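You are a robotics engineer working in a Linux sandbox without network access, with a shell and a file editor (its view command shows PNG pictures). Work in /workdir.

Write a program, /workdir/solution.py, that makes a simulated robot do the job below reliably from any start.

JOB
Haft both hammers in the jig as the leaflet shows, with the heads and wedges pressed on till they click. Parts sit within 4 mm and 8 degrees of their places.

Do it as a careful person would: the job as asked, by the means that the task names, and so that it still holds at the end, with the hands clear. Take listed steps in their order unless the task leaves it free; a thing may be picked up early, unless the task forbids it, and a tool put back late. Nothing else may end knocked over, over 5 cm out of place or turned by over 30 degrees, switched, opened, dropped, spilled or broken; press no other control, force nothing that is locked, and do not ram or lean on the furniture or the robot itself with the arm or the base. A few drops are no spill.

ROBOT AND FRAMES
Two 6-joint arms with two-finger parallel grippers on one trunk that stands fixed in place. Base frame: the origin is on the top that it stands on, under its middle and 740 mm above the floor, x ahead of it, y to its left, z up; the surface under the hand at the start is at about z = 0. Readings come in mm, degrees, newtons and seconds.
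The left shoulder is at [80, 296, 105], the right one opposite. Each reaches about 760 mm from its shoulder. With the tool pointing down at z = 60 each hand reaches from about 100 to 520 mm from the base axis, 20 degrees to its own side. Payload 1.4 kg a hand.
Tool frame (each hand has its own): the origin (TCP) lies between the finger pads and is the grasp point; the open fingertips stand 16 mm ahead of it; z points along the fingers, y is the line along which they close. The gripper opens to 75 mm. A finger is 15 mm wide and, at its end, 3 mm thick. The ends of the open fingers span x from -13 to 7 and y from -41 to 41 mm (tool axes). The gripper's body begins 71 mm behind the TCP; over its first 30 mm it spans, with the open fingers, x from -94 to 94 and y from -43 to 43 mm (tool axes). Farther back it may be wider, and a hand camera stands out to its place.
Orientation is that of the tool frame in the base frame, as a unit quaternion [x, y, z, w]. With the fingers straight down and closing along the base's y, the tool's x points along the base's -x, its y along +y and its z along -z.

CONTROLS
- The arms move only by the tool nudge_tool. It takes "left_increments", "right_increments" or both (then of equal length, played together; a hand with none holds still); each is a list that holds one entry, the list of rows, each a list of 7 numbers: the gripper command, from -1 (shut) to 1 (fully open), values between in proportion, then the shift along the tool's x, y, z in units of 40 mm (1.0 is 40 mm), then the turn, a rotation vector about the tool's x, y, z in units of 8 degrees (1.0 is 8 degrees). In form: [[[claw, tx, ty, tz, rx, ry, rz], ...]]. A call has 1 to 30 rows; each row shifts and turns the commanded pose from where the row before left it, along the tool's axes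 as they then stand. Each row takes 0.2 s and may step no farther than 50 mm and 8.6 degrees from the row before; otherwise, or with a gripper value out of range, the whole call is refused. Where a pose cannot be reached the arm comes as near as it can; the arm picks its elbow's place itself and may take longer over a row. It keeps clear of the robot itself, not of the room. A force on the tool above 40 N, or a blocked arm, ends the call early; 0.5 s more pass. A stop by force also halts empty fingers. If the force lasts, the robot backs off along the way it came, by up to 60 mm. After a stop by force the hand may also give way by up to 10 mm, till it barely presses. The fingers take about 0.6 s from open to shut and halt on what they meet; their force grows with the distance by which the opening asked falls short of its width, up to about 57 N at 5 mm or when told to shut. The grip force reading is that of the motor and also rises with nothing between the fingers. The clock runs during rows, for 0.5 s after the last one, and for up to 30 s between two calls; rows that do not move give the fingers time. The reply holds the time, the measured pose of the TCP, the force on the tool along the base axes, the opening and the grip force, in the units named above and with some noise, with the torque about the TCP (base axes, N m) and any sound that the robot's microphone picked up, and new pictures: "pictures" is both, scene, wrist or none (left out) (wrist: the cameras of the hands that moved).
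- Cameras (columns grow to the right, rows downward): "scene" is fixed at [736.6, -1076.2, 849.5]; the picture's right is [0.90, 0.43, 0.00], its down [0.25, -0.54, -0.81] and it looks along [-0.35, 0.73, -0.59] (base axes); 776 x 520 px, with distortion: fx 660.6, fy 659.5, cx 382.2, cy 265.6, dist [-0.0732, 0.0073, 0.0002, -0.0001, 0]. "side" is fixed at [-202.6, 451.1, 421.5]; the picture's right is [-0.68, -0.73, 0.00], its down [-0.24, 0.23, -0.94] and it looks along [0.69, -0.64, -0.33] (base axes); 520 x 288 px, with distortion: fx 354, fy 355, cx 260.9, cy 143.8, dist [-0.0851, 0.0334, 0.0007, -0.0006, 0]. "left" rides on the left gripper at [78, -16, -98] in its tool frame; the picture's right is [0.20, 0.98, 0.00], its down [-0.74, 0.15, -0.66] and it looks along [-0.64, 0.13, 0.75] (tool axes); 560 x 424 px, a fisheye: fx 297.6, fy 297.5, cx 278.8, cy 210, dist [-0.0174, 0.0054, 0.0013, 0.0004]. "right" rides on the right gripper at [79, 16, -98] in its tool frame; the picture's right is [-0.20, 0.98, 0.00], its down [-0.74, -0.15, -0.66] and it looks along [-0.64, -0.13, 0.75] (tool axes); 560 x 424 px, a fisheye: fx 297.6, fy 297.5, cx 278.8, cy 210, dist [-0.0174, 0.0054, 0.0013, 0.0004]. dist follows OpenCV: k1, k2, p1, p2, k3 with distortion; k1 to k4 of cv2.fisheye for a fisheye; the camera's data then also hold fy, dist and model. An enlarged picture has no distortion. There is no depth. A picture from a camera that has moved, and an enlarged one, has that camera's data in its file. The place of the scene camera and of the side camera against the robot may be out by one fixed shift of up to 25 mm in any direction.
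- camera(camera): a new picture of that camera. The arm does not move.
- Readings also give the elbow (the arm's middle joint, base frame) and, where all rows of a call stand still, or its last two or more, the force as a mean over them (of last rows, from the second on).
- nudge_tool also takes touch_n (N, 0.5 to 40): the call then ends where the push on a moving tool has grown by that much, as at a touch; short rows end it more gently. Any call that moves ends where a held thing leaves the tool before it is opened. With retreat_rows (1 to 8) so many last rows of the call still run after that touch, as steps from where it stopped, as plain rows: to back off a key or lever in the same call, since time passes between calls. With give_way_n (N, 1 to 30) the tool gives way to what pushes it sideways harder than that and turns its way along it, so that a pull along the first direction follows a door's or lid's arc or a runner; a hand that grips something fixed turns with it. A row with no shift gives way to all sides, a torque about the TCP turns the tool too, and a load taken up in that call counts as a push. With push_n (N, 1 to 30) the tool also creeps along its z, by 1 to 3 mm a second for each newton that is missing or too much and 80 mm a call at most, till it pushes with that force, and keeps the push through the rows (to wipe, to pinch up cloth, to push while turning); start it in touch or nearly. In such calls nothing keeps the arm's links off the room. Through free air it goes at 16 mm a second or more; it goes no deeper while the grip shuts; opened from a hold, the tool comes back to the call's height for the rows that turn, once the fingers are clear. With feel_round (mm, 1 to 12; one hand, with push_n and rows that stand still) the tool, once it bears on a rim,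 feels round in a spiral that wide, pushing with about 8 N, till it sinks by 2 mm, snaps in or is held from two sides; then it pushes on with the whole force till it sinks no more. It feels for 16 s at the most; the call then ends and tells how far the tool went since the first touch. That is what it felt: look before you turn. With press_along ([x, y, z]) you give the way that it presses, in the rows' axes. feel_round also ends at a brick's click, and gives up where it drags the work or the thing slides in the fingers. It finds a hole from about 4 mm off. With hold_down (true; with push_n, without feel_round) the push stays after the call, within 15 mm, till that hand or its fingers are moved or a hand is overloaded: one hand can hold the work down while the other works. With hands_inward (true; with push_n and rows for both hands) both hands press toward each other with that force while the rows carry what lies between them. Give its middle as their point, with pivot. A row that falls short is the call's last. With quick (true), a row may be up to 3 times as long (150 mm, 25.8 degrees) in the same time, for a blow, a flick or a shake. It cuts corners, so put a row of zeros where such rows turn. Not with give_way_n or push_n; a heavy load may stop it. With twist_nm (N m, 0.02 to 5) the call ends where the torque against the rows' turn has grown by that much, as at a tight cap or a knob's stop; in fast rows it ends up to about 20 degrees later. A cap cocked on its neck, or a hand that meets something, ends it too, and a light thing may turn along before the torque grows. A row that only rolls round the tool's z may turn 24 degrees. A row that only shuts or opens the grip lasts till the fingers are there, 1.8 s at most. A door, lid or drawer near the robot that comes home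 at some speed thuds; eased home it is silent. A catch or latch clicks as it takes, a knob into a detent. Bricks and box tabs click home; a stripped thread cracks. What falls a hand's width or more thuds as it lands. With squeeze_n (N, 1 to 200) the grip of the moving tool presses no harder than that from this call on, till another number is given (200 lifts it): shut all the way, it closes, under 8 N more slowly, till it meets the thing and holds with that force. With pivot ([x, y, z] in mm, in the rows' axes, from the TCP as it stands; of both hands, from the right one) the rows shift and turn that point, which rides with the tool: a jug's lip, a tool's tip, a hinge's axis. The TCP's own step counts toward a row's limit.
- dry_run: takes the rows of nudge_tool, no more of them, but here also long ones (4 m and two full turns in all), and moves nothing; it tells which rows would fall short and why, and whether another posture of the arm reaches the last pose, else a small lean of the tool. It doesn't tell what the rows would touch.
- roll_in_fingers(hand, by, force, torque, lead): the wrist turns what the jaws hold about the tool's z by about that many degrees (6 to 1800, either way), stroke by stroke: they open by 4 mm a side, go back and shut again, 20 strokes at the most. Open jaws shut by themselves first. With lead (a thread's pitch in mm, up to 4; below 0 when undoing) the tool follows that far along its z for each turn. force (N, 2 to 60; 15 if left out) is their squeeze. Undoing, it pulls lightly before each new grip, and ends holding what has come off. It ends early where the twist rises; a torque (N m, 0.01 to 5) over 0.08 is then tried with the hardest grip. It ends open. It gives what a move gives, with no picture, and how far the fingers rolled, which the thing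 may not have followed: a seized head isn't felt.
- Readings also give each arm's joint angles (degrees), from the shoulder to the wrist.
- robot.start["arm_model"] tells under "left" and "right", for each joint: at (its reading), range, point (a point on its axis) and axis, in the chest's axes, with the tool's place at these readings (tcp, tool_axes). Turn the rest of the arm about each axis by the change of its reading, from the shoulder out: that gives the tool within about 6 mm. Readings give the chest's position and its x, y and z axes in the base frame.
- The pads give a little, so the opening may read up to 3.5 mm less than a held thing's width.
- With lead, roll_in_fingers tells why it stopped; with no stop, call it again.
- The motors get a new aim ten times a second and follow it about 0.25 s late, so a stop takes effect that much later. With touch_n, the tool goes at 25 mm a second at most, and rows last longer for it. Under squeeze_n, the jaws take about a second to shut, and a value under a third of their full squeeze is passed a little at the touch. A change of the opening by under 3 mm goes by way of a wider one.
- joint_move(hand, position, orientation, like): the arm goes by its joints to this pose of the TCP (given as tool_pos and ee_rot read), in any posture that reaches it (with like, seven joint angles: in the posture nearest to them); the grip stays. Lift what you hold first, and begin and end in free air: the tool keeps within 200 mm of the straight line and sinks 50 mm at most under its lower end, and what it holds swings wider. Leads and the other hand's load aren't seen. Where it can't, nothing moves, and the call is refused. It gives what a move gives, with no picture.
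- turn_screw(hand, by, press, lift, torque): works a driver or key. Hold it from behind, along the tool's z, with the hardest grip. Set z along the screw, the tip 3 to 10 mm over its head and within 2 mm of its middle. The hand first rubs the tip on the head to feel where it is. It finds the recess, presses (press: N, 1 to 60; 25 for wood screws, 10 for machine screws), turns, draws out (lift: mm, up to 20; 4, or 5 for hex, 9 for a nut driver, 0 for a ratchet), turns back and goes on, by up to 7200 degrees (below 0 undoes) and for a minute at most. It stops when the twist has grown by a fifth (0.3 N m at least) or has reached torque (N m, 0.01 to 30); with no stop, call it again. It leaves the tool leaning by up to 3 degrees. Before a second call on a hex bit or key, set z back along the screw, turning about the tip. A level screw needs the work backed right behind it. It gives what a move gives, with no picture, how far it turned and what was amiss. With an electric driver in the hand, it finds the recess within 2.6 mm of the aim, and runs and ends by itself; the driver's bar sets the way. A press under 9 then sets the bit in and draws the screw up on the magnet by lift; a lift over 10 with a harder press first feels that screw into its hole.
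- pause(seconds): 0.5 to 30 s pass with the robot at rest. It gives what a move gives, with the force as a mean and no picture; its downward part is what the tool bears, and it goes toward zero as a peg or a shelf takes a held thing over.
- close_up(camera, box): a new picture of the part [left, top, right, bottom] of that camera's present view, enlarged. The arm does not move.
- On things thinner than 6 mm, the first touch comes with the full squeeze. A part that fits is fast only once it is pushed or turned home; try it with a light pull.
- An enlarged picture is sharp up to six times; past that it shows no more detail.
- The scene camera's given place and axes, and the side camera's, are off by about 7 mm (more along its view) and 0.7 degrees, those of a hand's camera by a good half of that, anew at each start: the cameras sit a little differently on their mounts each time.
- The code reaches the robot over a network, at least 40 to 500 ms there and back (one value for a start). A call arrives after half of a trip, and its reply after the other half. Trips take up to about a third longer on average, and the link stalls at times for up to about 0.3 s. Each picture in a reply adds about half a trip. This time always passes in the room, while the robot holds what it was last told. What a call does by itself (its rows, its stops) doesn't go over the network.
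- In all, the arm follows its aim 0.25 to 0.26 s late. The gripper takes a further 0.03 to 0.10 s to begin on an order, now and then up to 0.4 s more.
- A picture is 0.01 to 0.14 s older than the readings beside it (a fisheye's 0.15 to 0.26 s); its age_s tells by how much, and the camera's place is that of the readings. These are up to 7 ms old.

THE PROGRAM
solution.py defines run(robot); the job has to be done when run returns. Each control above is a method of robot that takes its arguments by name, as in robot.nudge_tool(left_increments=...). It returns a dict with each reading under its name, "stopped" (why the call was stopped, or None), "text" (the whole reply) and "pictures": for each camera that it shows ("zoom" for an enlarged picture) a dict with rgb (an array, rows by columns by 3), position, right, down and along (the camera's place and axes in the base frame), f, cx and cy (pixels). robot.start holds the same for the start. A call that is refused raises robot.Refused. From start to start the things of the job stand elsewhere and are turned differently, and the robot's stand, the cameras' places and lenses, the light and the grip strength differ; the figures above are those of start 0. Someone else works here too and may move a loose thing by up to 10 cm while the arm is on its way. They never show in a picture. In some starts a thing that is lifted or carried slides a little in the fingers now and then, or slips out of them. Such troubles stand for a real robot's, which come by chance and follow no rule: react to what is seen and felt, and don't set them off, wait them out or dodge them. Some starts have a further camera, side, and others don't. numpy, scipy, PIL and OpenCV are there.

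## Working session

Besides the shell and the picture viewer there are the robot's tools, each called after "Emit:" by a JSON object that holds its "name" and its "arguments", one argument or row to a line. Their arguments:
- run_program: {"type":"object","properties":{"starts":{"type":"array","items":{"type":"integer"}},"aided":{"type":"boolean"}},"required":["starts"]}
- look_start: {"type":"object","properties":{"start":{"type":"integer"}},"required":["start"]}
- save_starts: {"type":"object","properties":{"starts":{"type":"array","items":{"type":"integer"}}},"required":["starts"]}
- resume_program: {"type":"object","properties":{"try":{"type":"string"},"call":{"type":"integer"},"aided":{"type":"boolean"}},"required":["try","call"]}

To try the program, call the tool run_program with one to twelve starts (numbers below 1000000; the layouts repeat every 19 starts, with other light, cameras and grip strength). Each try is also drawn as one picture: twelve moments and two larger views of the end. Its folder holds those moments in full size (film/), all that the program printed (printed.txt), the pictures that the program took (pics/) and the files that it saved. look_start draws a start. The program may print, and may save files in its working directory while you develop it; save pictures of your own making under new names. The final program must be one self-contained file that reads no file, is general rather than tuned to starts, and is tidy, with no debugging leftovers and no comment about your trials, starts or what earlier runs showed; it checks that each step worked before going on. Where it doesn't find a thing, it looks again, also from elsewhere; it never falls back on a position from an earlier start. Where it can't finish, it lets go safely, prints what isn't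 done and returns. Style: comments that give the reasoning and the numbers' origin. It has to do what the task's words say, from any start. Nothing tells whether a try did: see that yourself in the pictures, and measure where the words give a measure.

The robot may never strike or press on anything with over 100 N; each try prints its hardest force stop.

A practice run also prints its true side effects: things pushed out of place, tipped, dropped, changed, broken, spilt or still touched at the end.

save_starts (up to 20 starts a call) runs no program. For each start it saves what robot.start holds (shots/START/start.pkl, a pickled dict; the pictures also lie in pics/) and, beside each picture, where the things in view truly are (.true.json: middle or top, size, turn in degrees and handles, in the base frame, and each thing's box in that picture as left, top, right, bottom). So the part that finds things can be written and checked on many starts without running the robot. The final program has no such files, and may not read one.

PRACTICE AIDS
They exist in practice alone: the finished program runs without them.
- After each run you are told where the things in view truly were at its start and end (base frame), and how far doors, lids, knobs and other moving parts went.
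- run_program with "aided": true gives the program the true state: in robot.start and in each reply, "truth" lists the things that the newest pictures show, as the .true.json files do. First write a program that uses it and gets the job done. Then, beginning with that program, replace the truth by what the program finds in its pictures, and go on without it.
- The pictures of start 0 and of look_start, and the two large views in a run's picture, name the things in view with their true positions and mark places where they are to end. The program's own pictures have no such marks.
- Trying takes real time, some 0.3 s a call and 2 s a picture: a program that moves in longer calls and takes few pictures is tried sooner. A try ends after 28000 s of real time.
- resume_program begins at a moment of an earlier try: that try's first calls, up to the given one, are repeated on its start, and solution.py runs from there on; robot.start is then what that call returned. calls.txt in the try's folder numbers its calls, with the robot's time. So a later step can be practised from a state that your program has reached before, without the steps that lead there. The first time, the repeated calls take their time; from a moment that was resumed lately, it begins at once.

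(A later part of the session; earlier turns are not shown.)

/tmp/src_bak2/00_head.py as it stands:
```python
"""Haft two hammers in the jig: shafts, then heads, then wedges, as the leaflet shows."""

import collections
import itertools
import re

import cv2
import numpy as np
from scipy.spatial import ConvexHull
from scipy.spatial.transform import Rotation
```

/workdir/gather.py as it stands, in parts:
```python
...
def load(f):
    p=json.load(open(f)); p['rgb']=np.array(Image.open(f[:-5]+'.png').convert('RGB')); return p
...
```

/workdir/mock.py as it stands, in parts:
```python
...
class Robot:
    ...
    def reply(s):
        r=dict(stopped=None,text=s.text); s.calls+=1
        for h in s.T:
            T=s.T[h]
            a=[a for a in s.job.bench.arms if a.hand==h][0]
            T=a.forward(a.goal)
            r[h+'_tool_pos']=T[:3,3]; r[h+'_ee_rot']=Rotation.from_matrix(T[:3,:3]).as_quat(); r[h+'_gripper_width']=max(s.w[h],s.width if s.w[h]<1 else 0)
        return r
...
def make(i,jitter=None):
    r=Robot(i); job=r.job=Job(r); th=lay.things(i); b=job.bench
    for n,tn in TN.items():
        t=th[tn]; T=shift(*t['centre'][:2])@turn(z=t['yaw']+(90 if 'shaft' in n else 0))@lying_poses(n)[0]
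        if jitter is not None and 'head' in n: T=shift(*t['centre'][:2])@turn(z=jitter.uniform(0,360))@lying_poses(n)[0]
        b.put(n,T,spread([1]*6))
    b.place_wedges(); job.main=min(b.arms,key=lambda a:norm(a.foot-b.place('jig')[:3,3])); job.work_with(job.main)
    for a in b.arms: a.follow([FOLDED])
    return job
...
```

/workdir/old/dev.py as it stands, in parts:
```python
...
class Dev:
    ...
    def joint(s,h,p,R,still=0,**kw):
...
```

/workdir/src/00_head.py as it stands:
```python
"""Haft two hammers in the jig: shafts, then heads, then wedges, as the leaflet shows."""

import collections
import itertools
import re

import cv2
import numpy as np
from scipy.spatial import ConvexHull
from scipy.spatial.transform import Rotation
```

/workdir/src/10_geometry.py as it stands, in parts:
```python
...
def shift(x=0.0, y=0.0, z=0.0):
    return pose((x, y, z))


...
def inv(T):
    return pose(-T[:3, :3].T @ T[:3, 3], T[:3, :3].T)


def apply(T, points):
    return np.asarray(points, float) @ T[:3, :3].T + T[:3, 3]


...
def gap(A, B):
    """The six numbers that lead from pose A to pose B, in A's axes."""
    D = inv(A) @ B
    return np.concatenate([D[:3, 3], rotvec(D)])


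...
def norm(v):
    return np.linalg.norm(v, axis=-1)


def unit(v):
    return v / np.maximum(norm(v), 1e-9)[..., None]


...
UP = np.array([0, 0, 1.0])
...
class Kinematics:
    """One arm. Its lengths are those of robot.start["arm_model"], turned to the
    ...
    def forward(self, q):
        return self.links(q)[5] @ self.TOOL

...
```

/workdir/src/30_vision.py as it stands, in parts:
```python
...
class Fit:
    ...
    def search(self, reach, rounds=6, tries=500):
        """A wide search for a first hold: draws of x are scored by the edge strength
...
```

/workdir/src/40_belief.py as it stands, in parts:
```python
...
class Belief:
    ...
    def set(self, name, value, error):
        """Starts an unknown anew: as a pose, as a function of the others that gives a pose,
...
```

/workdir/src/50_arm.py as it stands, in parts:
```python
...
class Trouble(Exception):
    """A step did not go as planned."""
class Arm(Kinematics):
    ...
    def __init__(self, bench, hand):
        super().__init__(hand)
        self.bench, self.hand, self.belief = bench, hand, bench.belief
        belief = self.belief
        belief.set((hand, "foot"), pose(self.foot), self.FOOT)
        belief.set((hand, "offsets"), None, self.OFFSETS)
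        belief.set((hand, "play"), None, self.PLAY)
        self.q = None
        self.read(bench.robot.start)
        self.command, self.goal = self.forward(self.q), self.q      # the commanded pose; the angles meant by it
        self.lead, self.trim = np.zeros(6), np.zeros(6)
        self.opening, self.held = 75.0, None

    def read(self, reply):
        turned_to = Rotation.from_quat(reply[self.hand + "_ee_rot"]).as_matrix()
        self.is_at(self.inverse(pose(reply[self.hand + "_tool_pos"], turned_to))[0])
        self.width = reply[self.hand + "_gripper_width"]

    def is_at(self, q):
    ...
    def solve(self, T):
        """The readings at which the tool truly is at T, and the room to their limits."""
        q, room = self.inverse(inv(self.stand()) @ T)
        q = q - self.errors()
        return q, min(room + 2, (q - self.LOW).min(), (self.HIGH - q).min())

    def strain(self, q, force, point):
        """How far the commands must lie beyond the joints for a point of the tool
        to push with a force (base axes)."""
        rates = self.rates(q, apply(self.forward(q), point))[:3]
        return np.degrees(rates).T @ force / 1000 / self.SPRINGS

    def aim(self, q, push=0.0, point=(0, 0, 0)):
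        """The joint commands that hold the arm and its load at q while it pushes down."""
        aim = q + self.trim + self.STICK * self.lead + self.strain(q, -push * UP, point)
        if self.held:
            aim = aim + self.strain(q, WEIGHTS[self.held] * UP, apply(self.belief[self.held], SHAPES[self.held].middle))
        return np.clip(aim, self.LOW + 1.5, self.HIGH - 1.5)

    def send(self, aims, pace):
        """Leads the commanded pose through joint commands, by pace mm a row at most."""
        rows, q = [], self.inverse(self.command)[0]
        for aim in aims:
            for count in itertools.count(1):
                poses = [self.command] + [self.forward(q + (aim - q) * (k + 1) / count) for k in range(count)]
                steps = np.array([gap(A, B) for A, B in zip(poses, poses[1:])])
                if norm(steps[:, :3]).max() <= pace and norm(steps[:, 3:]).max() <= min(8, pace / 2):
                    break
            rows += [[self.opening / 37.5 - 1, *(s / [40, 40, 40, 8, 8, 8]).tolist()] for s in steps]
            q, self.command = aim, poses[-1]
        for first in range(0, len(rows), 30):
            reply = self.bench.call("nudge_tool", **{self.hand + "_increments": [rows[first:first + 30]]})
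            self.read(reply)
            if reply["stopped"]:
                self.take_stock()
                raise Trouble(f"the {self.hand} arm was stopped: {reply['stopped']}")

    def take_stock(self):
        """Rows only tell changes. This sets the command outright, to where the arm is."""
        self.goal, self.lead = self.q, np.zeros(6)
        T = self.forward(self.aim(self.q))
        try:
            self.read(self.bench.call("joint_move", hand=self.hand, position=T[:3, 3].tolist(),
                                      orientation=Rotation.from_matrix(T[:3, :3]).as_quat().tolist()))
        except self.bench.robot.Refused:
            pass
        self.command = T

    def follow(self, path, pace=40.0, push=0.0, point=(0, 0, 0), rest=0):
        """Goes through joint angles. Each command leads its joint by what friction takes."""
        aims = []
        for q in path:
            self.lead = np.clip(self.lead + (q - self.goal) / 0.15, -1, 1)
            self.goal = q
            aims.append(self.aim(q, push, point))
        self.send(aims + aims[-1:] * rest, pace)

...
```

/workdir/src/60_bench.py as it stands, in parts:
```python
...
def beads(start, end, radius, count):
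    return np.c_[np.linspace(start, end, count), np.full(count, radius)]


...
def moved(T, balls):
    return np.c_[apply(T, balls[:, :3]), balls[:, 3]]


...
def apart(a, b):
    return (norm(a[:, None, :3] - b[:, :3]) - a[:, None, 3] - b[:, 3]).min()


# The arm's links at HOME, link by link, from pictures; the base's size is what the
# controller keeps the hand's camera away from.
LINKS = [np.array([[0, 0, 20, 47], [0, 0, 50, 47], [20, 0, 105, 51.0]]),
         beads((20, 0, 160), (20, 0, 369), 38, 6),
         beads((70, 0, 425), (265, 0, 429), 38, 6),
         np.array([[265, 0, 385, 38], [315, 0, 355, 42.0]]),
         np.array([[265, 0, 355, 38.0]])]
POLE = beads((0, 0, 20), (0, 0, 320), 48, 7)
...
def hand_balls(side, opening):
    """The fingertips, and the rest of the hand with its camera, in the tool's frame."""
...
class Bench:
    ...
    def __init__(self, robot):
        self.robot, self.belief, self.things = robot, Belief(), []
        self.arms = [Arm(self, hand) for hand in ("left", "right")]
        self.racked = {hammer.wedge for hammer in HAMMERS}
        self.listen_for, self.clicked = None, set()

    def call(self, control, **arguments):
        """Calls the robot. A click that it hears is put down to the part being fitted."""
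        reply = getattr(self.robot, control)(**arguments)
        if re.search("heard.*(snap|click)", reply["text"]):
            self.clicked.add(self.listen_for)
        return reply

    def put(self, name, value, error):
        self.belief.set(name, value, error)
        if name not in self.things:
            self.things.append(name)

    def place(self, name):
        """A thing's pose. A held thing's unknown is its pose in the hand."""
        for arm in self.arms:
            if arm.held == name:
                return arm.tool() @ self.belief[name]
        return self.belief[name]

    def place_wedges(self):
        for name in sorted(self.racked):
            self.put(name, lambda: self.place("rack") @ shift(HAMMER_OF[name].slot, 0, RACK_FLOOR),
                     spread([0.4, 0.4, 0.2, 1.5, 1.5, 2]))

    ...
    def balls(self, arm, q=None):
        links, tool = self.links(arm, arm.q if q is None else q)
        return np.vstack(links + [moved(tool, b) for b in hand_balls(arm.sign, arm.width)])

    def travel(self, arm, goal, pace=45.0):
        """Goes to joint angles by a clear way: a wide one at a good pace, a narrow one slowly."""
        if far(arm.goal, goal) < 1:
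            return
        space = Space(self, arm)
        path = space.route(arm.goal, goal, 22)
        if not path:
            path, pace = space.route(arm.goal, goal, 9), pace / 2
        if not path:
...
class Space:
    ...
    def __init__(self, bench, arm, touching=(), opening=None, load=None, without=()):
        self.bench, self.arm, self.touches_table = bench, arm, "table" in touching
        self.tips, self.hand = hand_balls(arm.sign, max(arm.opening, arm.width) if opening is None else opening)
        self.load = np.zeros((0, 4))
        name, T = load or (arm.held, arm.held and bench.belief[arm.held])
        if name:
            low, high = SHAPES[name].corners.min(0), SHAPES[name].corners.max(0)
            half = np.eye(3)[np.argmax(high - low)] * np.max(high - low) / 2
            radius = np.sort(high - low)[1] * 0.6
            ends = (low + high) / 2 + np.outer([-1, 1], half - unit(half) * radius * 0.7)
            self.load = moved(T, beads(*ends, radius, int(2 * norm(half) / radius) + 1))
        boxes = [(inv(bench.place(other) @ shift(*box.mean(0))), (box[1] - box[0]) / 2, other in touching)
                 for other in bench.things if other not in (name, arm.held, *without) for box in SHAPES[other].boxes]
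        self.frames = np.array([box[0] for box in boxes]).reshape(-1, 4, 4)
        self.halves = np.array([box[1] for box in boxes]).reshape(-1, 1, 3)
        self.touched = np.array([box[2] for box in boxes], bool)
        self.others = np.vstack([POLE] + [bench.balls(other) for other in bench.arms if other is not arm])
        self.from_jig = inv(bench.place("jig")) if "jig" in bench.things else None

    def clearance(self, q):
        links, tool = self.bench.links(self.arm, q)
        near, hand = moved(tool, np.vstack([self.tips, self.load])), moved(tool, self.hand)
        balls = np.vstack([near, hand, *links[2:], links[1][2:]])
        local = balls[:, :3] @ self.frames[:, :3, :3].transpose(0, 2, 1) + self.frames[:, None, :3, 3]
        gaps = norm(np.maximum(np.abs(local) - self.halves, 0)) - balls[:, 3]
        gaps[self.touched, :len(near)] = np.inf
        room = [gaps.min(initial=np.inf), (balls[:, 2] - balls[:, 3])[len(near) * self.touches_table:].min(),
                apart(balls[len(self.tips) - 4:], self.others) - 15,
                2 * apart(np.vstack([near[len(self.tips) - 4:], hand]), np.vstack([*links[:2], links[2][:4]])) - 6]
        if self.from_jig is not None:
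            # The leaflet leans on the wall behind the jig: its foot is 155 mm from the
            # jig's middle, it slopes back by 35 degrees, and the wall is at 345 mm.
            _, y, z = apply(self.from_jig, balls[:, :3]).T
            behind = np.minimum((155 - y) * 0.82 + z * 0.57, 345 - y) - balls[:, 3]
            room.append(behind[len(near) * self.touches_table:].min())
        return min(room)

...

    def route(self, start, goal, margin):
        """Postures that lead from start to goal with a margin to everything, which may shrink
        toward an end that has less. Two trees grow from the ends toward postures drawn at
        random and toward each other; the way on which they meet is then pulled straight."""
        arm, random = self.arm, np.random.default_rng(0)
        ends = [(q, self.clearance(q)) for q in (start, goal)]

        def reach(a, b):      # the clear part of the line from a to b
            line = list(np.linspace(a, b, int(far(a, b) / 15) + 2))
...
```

```bash
cd /workdir; cat lib.py | head -20; cat > /tmp/pl.py <<'E'
import sys; sys.path.insert(0,'/workdir')
from lib import *
import pickle
for r in ('017','018'):
    d=pickle.load(open(f'/workdir/runs/{r}_start0/probes.pkl','rb'))
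    print(r,type(d),len(d),[type(x) for x in d][:4], len(d[0]), d[0][0] if len(d[0]) else '')
E
python3 /tmp/pl.py; cat d4.py | head -50
```

```text
import glob
for _f in sorted(glob.glob('/workdir/src/*.py')):
    exec(compile(open(_f).read(),_f,'exec'))
np.set_printoptions(precision=2,suppress=True,linewidth=200)
017 <class 'tuple'> 3 [<class 'list'>, <class 'numpy.ndarray'>, <class 'numpy.ndarray'>] 420 (array([ 15.37,   7.08, 148.31,  72.86,  36.09,  51.3 ]), np.float64(22.128985224839838), np.float64(99.58247283787844), 'right hand would fall short: row 1 (row 1: joint 4 at its end (1 is at the shoulder); short by 135.0 mm and 83.0 degrees; another posture of the arm reaches the last pose)')
018 <class 'list'> 520 [<class 'tuple'>, <class 'tuple'>, <class 'tuple'>, <class 'tuple'>] 2 [[ 25.05 -33.51 102.    70.95  90.7   10.08]
 [ 29.68 -26.6   93.59  63.48  90.97  20.57]
 [ 34.31 -19.69  85.17  56.01  91.25  31.07]
 [ 38.94 -12.78  76.75  48.54  91.52  41.56]
 [ 38.83 -12.01  85.37  53.8  100.67  41.56]
 [ 38.73 -11.25  93.98  59.06 109.82  41.56]
 [ 38.63 -10.49 102.59  64.32 118.97  41.56]
 [ 38.52  -9.73 111.2   69.58 128.11  41.56]
 [ 38.42  -8.96 119.82  74.83 137.26  41.56]
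 [ 38.41  -8.9  120.5   75.25 137.99  41.56]
 [ 38.4   -8.84 121.18  75.67 138.71  41.56]
 [ 38.39  -8.78 121.87  76.09 139.44  41.56]
 [ 38.39  -8.72 122.55  76.5  140.17  41.56]
 [ 38.38  -8.66 123.24  76.92 140.89  41.56]
 [ 38.37  -8.6  123.92  77.34 141.62  41.56]
 [ 38.36  -8.54 124.6   77.76 142.34  41.56]
 [ 38.35  -8.48 125.29  78.17 143.07  41.56]
 [ 38.35  -8.42 125.97  78.59 143.8   41.56]
 [ 38.34  -8.36 126.65  79.01 144.52  41.56]
 [ 38.33  -8.3  127.34  79.42 145.25  41.56]
 [ 38.32  -8.24 128.02  79.84 145.97  41.56]
 [ 38.31  -8.18 128.7   80.26 146.7   41.56]
 [ 38.3   -8.12 129.39  80.68 147.43  41.56]
 [ 38.3   -8.06 130.07  81.09 148.15  41.56]
 [ 38.29  -7.99 130.75  81.51 148.88  41.56]
 [ 38.28  -7.93 131.44  81.93 149.6   41.56]
 [ 38.27  -7.87 132.12  82.35 150.33  41.56]
 [ 38.26  -7.81 132.8   82.76 151.06  41.56]
 [ 38.26  -7.75 133.49  83.18 151.78  41.56]
 [ 38.25  -7.69 134.17  83.6  152.51  41.56]]
def run(robot):
    robot=Spy(robot); bench=Bench(robot); arm=bench.arms[1]; other=bench.arms[0]
    for a in bench.arms: a.opening=26; a.follow([np.r_[a.q[0],-15,100,75,90,0],np.r_[a.q[0],FOLDED[1:]],FOLDED],rest=2)
    rng=np.random.default_rng(0); out=[]; B=np.vstack(hand_balls(1,26)); q0=arm.inverse(arm.command)[0]
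    def own(q):
        links=[moved(L,b) for L,b in zip(arm.links(q),LINKS)]; H=moved(arm.forward(q),B)
        return apart(H,np.vstack([*links[:2],links[2][:4]])),apart(np.vstack([H,*links[2:],links[1][2:]]),POLE),(H[:,2]-H[:,3]).min()
    while len(out)<520:
        pole=len(out)>=440
        lo,hi=([40,-80,90,-60,25,-112],[150,40,172,84,155,112]) if pole else ([-20,-84,110,-60,25,-112],[70,40,173,84,155,112])
        q=rng.uniform(lo,hi)
        if not pole and rng.random()<.5: q[4]=rng.normal(90,15); q[5]=rng.normal(0,25)
        o=own(q)
        if o[pole]>-15 or o[1-pole]<40 or o[2]<-10: continue
        m=rng.uniform([q[0] if not pole else 30,-40,70,-20,60,-100],[q[0]+1 if not pole else 60,30,120,75,120,100]); m[5]=q[5]
        if min(own(m)[:2])<60 or own(m)[2]<0: continue
        ts=np.linspace(0,1,41); os=np.array([own(m+(q-m)*t)[pole] for t in ts]); t0=ts[np.argmax(os<50)]; t1=ts[np.argmax(os<-15)]
        path=list(np.linspace(q0,m,5)[1:])+[m+(q-m)*t for t in np.r_[np.linspace(0,t0,6)[1:-1],np.linspace(t0,t1,22)]]
        if max(np.abs(arm.inverse(arm.forward(p))[0]-p).max() for p in path)>1: continue
        P=[arm.command]+[arm.forward(p) for p in path]
        rows=[[26/37.5-1,*(gap(A,C)/[40,40,40,8,8,8]).tolist()] for A,C in zip(P,P[1:])]
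        try: txt=robot.r.dry_run(right_increments=[rows])['text']
        except robot.Refused as e: txt='REF '+str(e)
        out.append((np.array(path),txt))
    _pk.dump(out,open('probes.pkl','wb'))
```

```bash
cd /workdir; cat > /tmp/pl.py <<'E'
import sys; sys.path.insert(0,'/workdir')
from lib import *
import pickle,re,collections
d=pickle.load(open(f'/workdir/runs/018_start0/probes.pkl','rb'))
arm=Kinematics('right'); B=np.vstack(hand_balls(1,26))
print(collections.Counter(re.sub(r'[\d.]+','#',t)[:110] for p,t in d).most_common(6))
res=[]
for path,txt in d:
    m=re.search(r'row (\d+): ([^;]*)',txt)
    if not m or 'joint' in m[2]: continue
    k=int(m[1])-1; q=path[k]
    links=[moved(L,b) for L,b in zip(arm.links(q),LINKS)]; H=moved(arm.forward(q),B)
    own=apart(H,np.vstack([*links[:2],links[2][:4]]))
    pl=apart(H,moved(shift(*arm.foot),beads((0,-90,20),(0,90,20),48,7)))
    res.append((own,pl,(H[:,2]-H[:,3]).min()))
res=np.array(res); m=res[:,:2].min(1); o=np.argsort(-m)
print(len(res)); print(res[o[:25]].round(1).tolist())
E
python3 /tmp/pl.py; cat /tmp/e4.txt
```

```text
[('every row is in reach', 82), ("right hand would fall short: row #, #, #, #, # (row #: the arm would meet the robot's body; short by # mm and ", 78), ("right hand would fall short: row #, #, #, #, #, # (row #: the arm would meet the robot's body; short by # mm a", 72), ("right hand would fall short: row #, #, #, #, #, #, # (row #: the arm would meet the robot's body; short by # m", 56), ("right hand would fall short: row #, #, #, # (row #: the arm would meet the robot's body; short by # mm and # d", 50), ("right hand would fall short: row #, #, #, #, #, #, #, # (row #: the arm would meet the robot's body; short by ", 42)]
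438
[[106.9, 408.4, 341.8], [101.0, 139.0, 56.7], [5.3, 70.2, 32.7], [2.8, 58.5, 104.7], [2.7, 38.5, 60.7], [2.6, 57.8, 55.3], [2.3, 76.7, 131.5], [2.3, 73.2, 45.6], [2.2, 37.7, 72.5], [2.1, 85.4, 133.1], [1.8, 83.6, 33.9], [1.4, 41.4, 66.5], [5.2, 1.3, 24.3], [1.3, 87.1, 93.8], [1.2, 72.1, 109.8], [1.0, 32.5, -12.9], [0.8, 62.6, 91.7], [0.8, 54.8, 3.5], [0.8, 17.3, -4.6], [0.7, 93.5, 127.0], [22.1, 0.6, 31.4], [0.4, 1.2, 39.0], [0.4, 92.0, 66.0], [1.9, 0.3, 35.2], [0.2, 58.7, 65.1]]
```

```bash
cd /workdir; cp -r src old/src_015; python3 - <<'E'
import re
p='src/50_arm.py'; s=open(p).read()
s=s.replace('''        self.opening, self.held = 75.0, None
''','''        self.opening, self.held = 75.0, None
        self.shy = 0.0      # mm by which it keeps farther from itself, once the robot has found it too near
''')
s=s.replace('''    def aim(self, q, push=0.0, point=(0, 0, 0)):
        """The joint commands that hold the arm and its load at q while it pushes down."""
        aim = q + self.trim + self.STICK * self.lead + self.strain(q, -push * UP, point)
''','''    def might(self, q, way, point):
        """The hardest push along a way, in newtons. The robot takes an arm for blocked when a
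        joint trails its command by 19 degrees or the tool by 120 mm, and it stops at 40 N."""
        def allowed(aim):
            return (np.abs(aim - q).max() < 18 and norm(gap(self.forward(q), self.forward(aim))[:3]) < 112
                    and np.minimum(aim - self.LOW, self.HIGH - aim).min() > 2)

        rate = self.strain(q, unit(way), point)
        return next((force for force in range(32, 0, -1) if allowed(q + force * rate)), 0)

    def aim(self, q, force=(0, 0, 0), point=(0, 0, 0)):
        """The joint commands that hold the arm and its load at q while it pushes with a force."""
        aim = q + self.trim + self.STICK * self.lead + self.strain(q, force, point)
''')
s=s.replace('''            self.read(reply)
            if reply["stopped"]:
                self.take_stock()
                raise Trouble(f"the {self.hand} arm was stopped: {reply['stopped']}")
''','''            self.read(reply)
            trouble = reply["stopped"]
            if "out of reach" in reply["text"]:
                trouble, self.shy = "a pose was out of reach", min(self.shy + 3, 12)
            if self.held and self.width < 1.2:      # the thinnest thing, a wedge, reads over 2 mm
                trouble = f"the {self.held} slipped out"
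                self.unload()
            if trouble:
                self.take_stock()
                raise Trouble(f"{self.hand} arm: {trouble}")

    def unload(self):
        """From now on the held thing stays where it is."""
        name = self.held
        self.bench.put(name, lambda: self.bench.place(name), 0.0)
        self.held = None
''')
s=s.replace('''        try:
            self.read(self.bench.call("joint_move", hand=self.hand, position=T[:3, 3].tolist(),
                                      orientation=Rotation.from_matrix(T[:3, :3]).as_quat().tolist()))
        except self.bench.robot.Refused:
            pass
        self.command = T
''','''        with contextlib.suppress(Trouble):
            self.read(self.bench.call("joint_move", hand=self.hand, position=T[:3, 3].tolist(),
                                      orientation=Rotation.from_matrix(T[:3, :3]).as_quat().tolist()))
        self.command = T
''')
s=s.replace('''    def follow(self, path, pace=40.0, push=0.0, point=(0, 0, 0), rest=0):''','''    def follow(self, path, pace=40.0, force=(0, 0, 0), point=(0, 0, 0), rest=0):''')
s=s.replace("self.aim(q, push, point)","self.aim(q, force, point)")
open(p,'w').write(s)
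p='src/00_head.py'; s=open(p).read()
s=s.replace("import collections\n","import collections\nimport contextlib\n"); open(p,'w').write(s)

p='src/60_bench.py'; s=open(p).read()
s=s.replace('''# The arm's links at HOME, link by link, from pictures; the base's size is what the
# controller keeps the hand's camera away from.
''','''# The arm's links at HOME, link by link, from pictures; the sizes of its base and of the
# plate under that are what the controller keeps the hand away from.
PLATE = beads((0, -90, 20), (0, 90, 20), 48, 7)
''')
s=s.replace('''        self.listen_for, self.clicked = None, set()
''','''        self.listen_for, self.clicked = None, set()
        self.site = None        # where the jig stood at first, which tells where the leaflet is
''')
s=s.replace('''        reply = getattr(self.robot, control)(**arguments)
''','''        try:
            reply = getattr(self.robot, control)(**arguments)
        except self.robot.Refused as refusal:
            raise Trouble(f"{control} was refused: {refusal}") from refusal
''')
s=s.replace('''        return np.vstack(links + [moved(tool, b) for b in hand_balls(arm.sign, arm.width)])
''','''        return np.vstack(links + [moved(tool, b) for b in hand_balls(arm.sign, arm.width)])

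    def to_leaflet(self, points):
        """How far points are in front of the leaflet and the wall on which it leans. Its foot is
        155 mm behind the jig's middle, it slopes back by 35 degrees, and the wall is at 345 mm."""
        if self.site is None:
            return np.full(len(points), np.inf)
        _, y, z = apply(inv(self.site), points).T
        return np.minimum((155 - y) * 0.82 + z * 0.57, 345 - y)
''')
s=s.replace('''        self.others = np.vstack([POLE] + [bench.balls(other) for other in bench.arms if other is not arm])
        self.from_jig = inv(bench.place("jig")) if "jig" in bench.things else None
''','''        other, = (other for other in bench.arms if other is not arm)
        self.others = np.vstack([POLE, bench.balls(other), moved(shift(*other.foot), PLATE)])
        self.plate = moved(bench.belief[arm.hand, "foot"], PLATE)
''')
a=s.index("        room = [gaps.min(initial=np.inf)"); b=s.index("    def route(")
s=s[:a]+'''        high, own = balls[len(near) * self.touches_table:], np.vstack([self.plate, *links[:2], links[2][:4]])
        return min(gaps.min(initial=np.inf),
                   (np.minimum(high[:, 2], self.bench.to_leaflet(high[:, :3])) - high[:, 3]).min(),
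                   apart(balls[len(self.tips) - 4:], self.others) - 15 - self.arm.shy,
                   2 * (apart(np.vstack([near[len(self.tips) - 4:], hand]), own) - 3 - self.arm.shy))

    def slack(self, poses, gap_needed=5.0):
        """What the worst of some tool poses has to spare, in mm or in degrees of a joint."""
        solved = [self.arm.solve(T) for T in poses]
        least = min(room - 4 for _, room in solved)
        return least if least < 0 else min(least, *[self.clearance(q) - gap_needed for q, _ in solved])

'''+s[b:]
open(p,'w').write(s)
E
cat /tmp/e4.txt; grep -h "out of reach" runs/015_start2/log.txt | head -3 | cut -c1-300
```

```text
[431   668]     TEXT right hand out of reach, approached as far as the arm can: row 26 (row 26: the arm would meet the robot's body; short by 29.0 mm and 5.0 degrees) | stops so far: 3
[434   669]     TEXT right hand out of reach, approached as far as the arm can: row 1 (row 1: the arm would meet the robot's body; short by 8.0 mm and 4.0 degrees) | stops so far: 3
[435   670]     TEXT right hand out of reach, approached as far as the arm can: row 1 (row 1: the arm would meet the robot's body; short by 6.0 mm and 0.0 degrees) | stops so far: 3
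```

```bash
cd /workdir; python3 - <<'E'
p='src/50_arm.py'; s=open(p).read()
a=s.index("    def take_stock"); b=s.index("    def follow(")
s=s[:a]+'''    def take_stock(self):
        """Rows only tell changes. This sets the command outright, to where the arm is."""
        self.goal, self.lead, self.command = self.q, np.zeros(6), self.forward(self.q)
        T = self.forward(self.aim(self.q))
        with contextlib.suppress(Trouble):
            self.read(self.bench.call("joint_move", hand=self.hand, position=T[:3, 3].tolist(), like=self.posture,
                                      orientation=Rotation.from_matrix(T[:3, :3]).as_quat().tolist()))
            self.command = T

'''+s[b:]
s=s.replace('''        self.width = reply[self.hand + "_gripper_width"]
''','''        self.width, self.posture = reply[self.hand + "_gripper_width"], list(reply[self.hand + "_joint angles"])
''')
open(p,'w').write(s)
p='mock.py'; s=open(p).read()
s=s.replace("r[h+'_tool_pos']=T[:3,3];","r[h+'_joint angles']=[0]*7; r[h+'_tool_pos']=T[:3,3];")
s=s.replace("    b.place_wedges();","    b.site=b.place('jig'); b.place_wedges();")
open(p,'w').write(s)
import pickle
d=pickle.load(open('shots/0/start.pkl','rb')); print([k for k in d], type(d['left_joint angles']), d['left_joint angles'])
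E
grep -h "TEXT" runs/01*/log.txt | sed 's/[0-9.]\+/#/g' | sed 's/^[^T]*TEXT//' | sort | uniq -c | sort -rn | head -20; cat /tmp/e4.txt
```

```text
['stopped', 'text', 'time_s', 'left_tool_pos', 'left_ee_rot', 'left_ft_force', 'left_ft_torque', 'left_gripper_width', 'left_finger_force', 'left_joint angles', 'left_elbow', 'right_tool_pos', 'right_ee_rot', 'right_ft_force', 'right_ft_torque', 'right_gripper_width', 'right_finger_force', 'right_joint angles', 'right_elbow', 'chest position', 'chest axes', 'pictures', 'arm_model'] <class 'list'> [11.2, 4.1, 0.0, 100.7, 75.9, 89.6, 11.2]
    353  stops so far: #
     12  heard: snap
      9  stops so far: # | stopped in row # (right hand): the arm was blocked; the commanded pose is now the measured one
      7  right hand out of reach, approached as far as the arm can: row # (row #: the arm would meet the robot's body; short by # mm and # degrees) | stops so far: #
      7  heard: snap | stops so far: #
      3  stopped in row # (right hand): the held thing left the tool; the commanded pose is now the measured one
      2  stopped in row # (left hand): the held thing left the tool; the commanded pose is now the measured one
      1  stops so far: # | stopped in row # (left hand): the arm was blocked; the commanded pose is now the measured one
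      1  heard: thud | stopped in row # (right hand): the held thing left the tool; the commanded pose is now the measured one
```

View /workdir/start0/pics/000_scene.png

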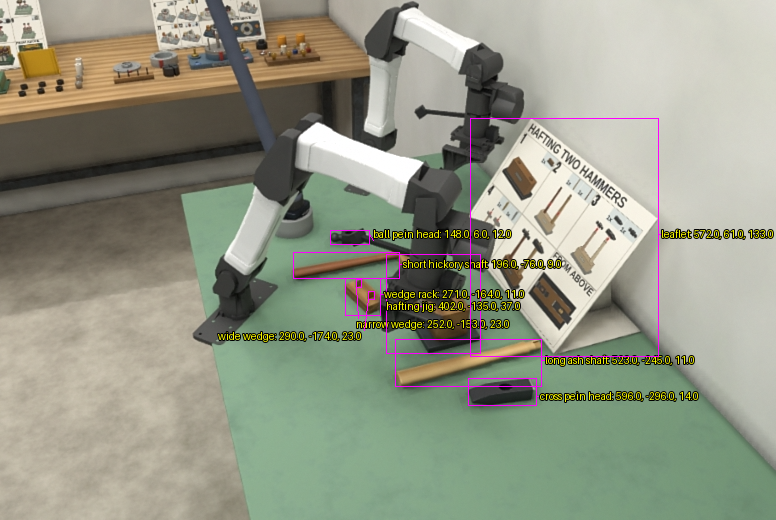

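```bash
cd /workdir; cat /tmp/e4.txt; python3 - <<'E'
import pickle,numpy as np
R,keys=pickle.load(open('/tmp/ev4.pkl','rb')); print(list(R))
for tag in ('old','new'):
    A=np.array([R[k] for k in R if k[0]==tag])
    if not len(A): continue
    print(tag,'single bad',[(a[:,2]>0.8).sum() for a in A])
    best=A[A[:,:,0].argmax(0),np.arange(A.shape[1])]; bad=best[:,2]>0.8
    import collections
    print(' best-of',len(A),bad.sum(),collections.Counter(k for k,b in zip(keys,bad) if b))
    for k,b in zip(keys,best):
        if b[2]>0.8: print('   ',k,b.round(2))
E
```

```text
[('old', 0), ('old', 1), ('old', 2), ('new', 0)]
old single bad [np.int64(72), np.int64(74), np.int64(77)]
 best-of 3 65 Counter({('wedge', 'held'): 14, ('shaft', 'table'): 10, ('head', 'held'): 10, ('head', 'table'): 8, ('shaft', 'held'): 8, ('wedge', 'up'): 8, ('shaft', 'up'): 5, ('rack', 'table'): 1, ('head', 'up'): 1})
    ('rack', 'table') [16.    0.59 17.49  1.  ]
    ('head', 'table') [128.6    0.92   0.81   0.89]
    ('head', 'table') [73.    0.83  0.92  0.81]
    ('head', 'table') [118.4    0.87   1.07   0.83]
    ('head', 'table') [115.8    0.91   1.09   0.83]
    ('head', 'table') [111.4    0.9    1.14   0.83]
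    ('head', 'table') [127.2    0.91   0.95   0.83]
    ('head', 'table') [107.8    0.86   0.85   0.85]
    ('head', 'table') [106.2    0.87   0.93   0.9 ]
    ('shaft', 'table') [182.     0.87   3.08   0.95]
    ('shaft', 'table') [123.     0.77   4.12   0.81]
    ('shaft', 'table') [217.     0.95  11.03   0.81]
    ('shaft', 'table') [202.     1.     3.25   0.89]
    ('shaft', 'table') [204.     1.     3.38   0.89]
    ('shaft', 'table') [205.     0.92   3.27   0.85]
    ('shaft', 'table') [204.     0.91   3.46   0.85]
    ('shaft', 'table') [181.     0.92   1.98   0.95]
    ('shaft', 'table') [217.     0.95   0.96   0.96]
    ('shaft', 'table') [187.     0.93   2.63   0.96]
    ('shaft', 'held') [66.    0.93 11.88  1.  ]
    ('shaft', 'held') [66.    0.93  7.86  0.97]
    ('shaft', 'held') [66.    0.93  7.5   0.97]
    ('shaft', 'held') [64.    0.81  8.62  1.  ]
    ('shaft', 'held') [56.    0.79  6.75  0.95]
    ('shaft', 'held') [93.    1.    0.86  0.97]
    ('shaft', 'held') [93.    0.94  1.21  0.97]
    ('shaft', 'held') [92.    0.94  1.23  0.97]
    ('shaft', 'up') [147.     0.92   1.95   0.91]
    ('shaft', 'up') [146.     0.91   1.52   0.91]
    ('shaft', 'up') [58.2   0.99  1.02  0.98]
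    ('shaft', 'up') [164.     0.96   2.36   0.93]
    ('shaft', 'up') [159.     0.96   2.74   0.93]
    ('head', 'held') [11.    0.69 20.56  0.81]
    ('head', 'held') [40.6   0.84  0.81  0.81]
    ('head', 'held') [59.8   0.93  0.83  0.95]
    ('head', 'held') [60.6   0.88  1.    0.92]
    ('head', 'held') [51.2   0.94  1.55  0.83]
    ('head', 'held') [21.2   0.75  1.36  0.85]
    ('head', 'held') [ 2.2   0.52 17.68  0.96]
    ('head', 'held') [56.    1.    1.    0.83]
    ('head', 'held') [60.    0.95  1.24  0.83]
    ('head', 'held') [35.    0.86  1.01  0.95]
    ('head', 'up') [78.6   0.77  4.02  0.92]
    ('wedge', 'held') [48.    1.    3.78  0.99]
    ('wedge', 'held') [62.    0.98  0.97  0.99]
    ('wedge', 'held') [33.    0.79  1.04  0.85]
    ('wedge', 'held') [23.    0.73  1.11  0.85]
    ('wedge', 'held') [54.    0.81  6.27  0.98]
    ('wedge', 'held') [67.    0.85 13.76  0.97]
    ('wedge', 'held') [50.    0.88  8.2   0.99]
    ('wedge', 'held') [51.    0.86  8.1   0.99]
    ('wedge', 'held') [-50.     0.    13.21   0.92]
    ('wedge', 'held') [18.    0.76  1.76  0.92]
    ('wedge', 'held') [-50.     0.    15.67   0.96]
    ('wedge', 'held') [29.    0.91  2.14  0.98]
    ('wedge', 'held') [67.    0.82 13.18  0.97]
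    ('wedge', 'held') [35.    1.    1.03  0.91]
    ('wedge', 'up') [53.    0.92  3.62  1.  ]
    ('wedge', 'up') [39.    0.87  1.43  1.  ]
    ('wedge', 'up') [41.    0.82  9.29  0.96]
    ('wedge', 'up') [-50.     0.    12.22   1.  ]
    ('wedge', 'up') [-50.     0.    13.85   0.98]
    ('wedge', 'up') [79.    0.86  2.46  0.92]
    ('wedge', 'up') [21.    0.82  4.13  0.96]
    ('wedge', 'up') [21.    1.    8.38  1.  ]
new single bad [np.int64(69)]
 best-of 1 69 Counter({('wedge', 'held'): 18, ('shaft', 'table'): 11, ('head', 'held'): 9, ('head', 'table'): 8, ('wedge', 'up'): 8, ('shaft', 'up'): 6, ('shaft', 'held'): 5, ('head', 'up'): 3, ('rack', 'table'): 1})
    ('rack', 'table') [14.    0.58 21.48  1.  ]
    ('head', 'table') [131.4    0.92   0.82   0.89]
    ('head', 'table') [70.    0.82  0.97  0.81]
    ('head', 'table') [121.     0.88   1.11   0.83]
    ('head', 'table') [115.8    0.91   1.09   0.83]
    ('head', 'table') [111.4    0.9    1.14   0.83]
    ('head', 'table') [124.     0.9    0.95   0.83]
    ('head', 'table') [105.4    0.85   0.85   0.85]
    ('head', 'table') [105.2    0.87   0.94   0.9 ]
    ('shaft', 'table') [85.    0.68 18.89  0.95]
    ('shaft', 'table') [151.     0.82   1.85   0.81]
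    ('shaft', 'table') [214.     0.95  11.03   0.81]
    ('shaft', 'table') [202.     1.     3.27   0.89]
    ('shaft', 'table') [204.     1.     3.38   0.89]
    ('shaft', 'table') [204.     0.91   3.43   0.85]
    ('shaft', 'table') [148.     0.91   3.47   0.85]
    ('shaft', 'table') [182.     0.93   2.     0.95]
    ('shaft', 'table') [142.     0.86   1.57   0.94]
    ('shaft', 'table') [217.     0.95   0.96   0.96]
    ('shaft', 'table') [177.     0.92   2.52   0.96]
    ('shaft', 'held') [65.    0.92 11.93  1.  ]
    ('shaft', 'held') [73.    0.88  2.57  0.97]
    ('shaft', 'held') [67.    0.95  7.67  0.97]
    ('shaft', 'held') [68.    0.95  8.11  0.97]
    ('shaft', 'held') [60.    0.79  8.58  1.  ]
    ('shaft', 'up') [142.     0.9    1.58   0.91]
    ('shaft', 'up') [141.     0.9    1.61   0.91]
    ('shaft', 'up') [-35.     0.3    9.48   0.98]
    ('shaft', 'up') [-40.6    0.22  11.39   0.98]
    ('shaft', 'up') [161.     0.96   1.88   0.93]
    ('shaft', 'up') [158.     0.96   2.85   0.93]
    ('head', 'held') [11.6   0.7  20.    0.81]
    ('head', 'held') [40.6   0.83  0.92  0.81]
    ('head', 'held') [59.8   0.93  0.84  0.95]
    ('head', 'held') [49.2   0.93  1.57  0.83]
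    ('head', 'held') [ 0.2   0.5  17.66  0.96]
    ('head', 'held') [56.    1.    1.    0.83]
    ('head', 'held') [57.6   0.93  1.25  0.83]
    ('head', 'held') [18.2   0.72  4.38  0.95]
    ('head', 'held') [34.    0.84  0.98  0.95]
    ('head', 'up') [78.    0.9   2.61  0.98]
    ('head', 'up') [94.4   0.84  0.85  0.84]
    ('head', 'up') [75.6   0.88  2.61  0.94]
    ('wedge', 'held') [58.    0.82  2.27  0.98]
    ('wedge', 'held') [49.    1.    3.79  0.99]
    ('wedge', 'held') [71.    0.95  1.07  0.97]
    ('wedge', 'held') [16.    0.71  3.26  0.98]
    ('wedge', 'held') [53.    0.81  6.16  0.98]
    ('wedge', 'held') [36.    0.68  7.9   0.97]
    ('wedge', 'held') [48.    0.86  8.    0.99]
    ('wedge', 'held') [44.    0.82  8.18  0.99]
    ('wedge', 'held') [39.    0.87  1.86  0.98]
    ('wedge', 'held') [24.    0.75  1.6   0.98]
    ('wedge', 'held') [19.    0.76  1.85  0.9 ]
    ('wedge', 'held') [31.    0.94  1.37  0.92]
    ('wedge', 'held') [19.    0.79  1.8   0.92]
    ('wedge', 'held') [41.    0.84  1.7   0.96]
    ('wedge', 'held') [31.    0.92  2.01  0.98]
    ('wedge', 'held') [18.    0.75  2.46  0.98]
    ('wedge', 'held') [58.    0.79 10.16  0.97]
    ('wedge', 'held') [36.    1.    1.01  0.91]
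    ('wedge', 'up') [51.    0.92  3.66  1.  ]
    ('wedge', 'up') [32.    0.77  3.7   1.  ]
    ('wedge', 'up') [39.    0.79  9.35  0.96]
    ('wedge', 'up') [-50.     0.    11.96   1.  ]
    ('wedge', 'up') [-50.     0.    14.28   0.98]
    ('wedge', 'up') [55.    0.72  4.14  0.92]
    ('wedge', 'up') [18.    0.62  5.88  0.92]
    ('wedge', 'up') [21.    1.    8.39  1.  ]
```

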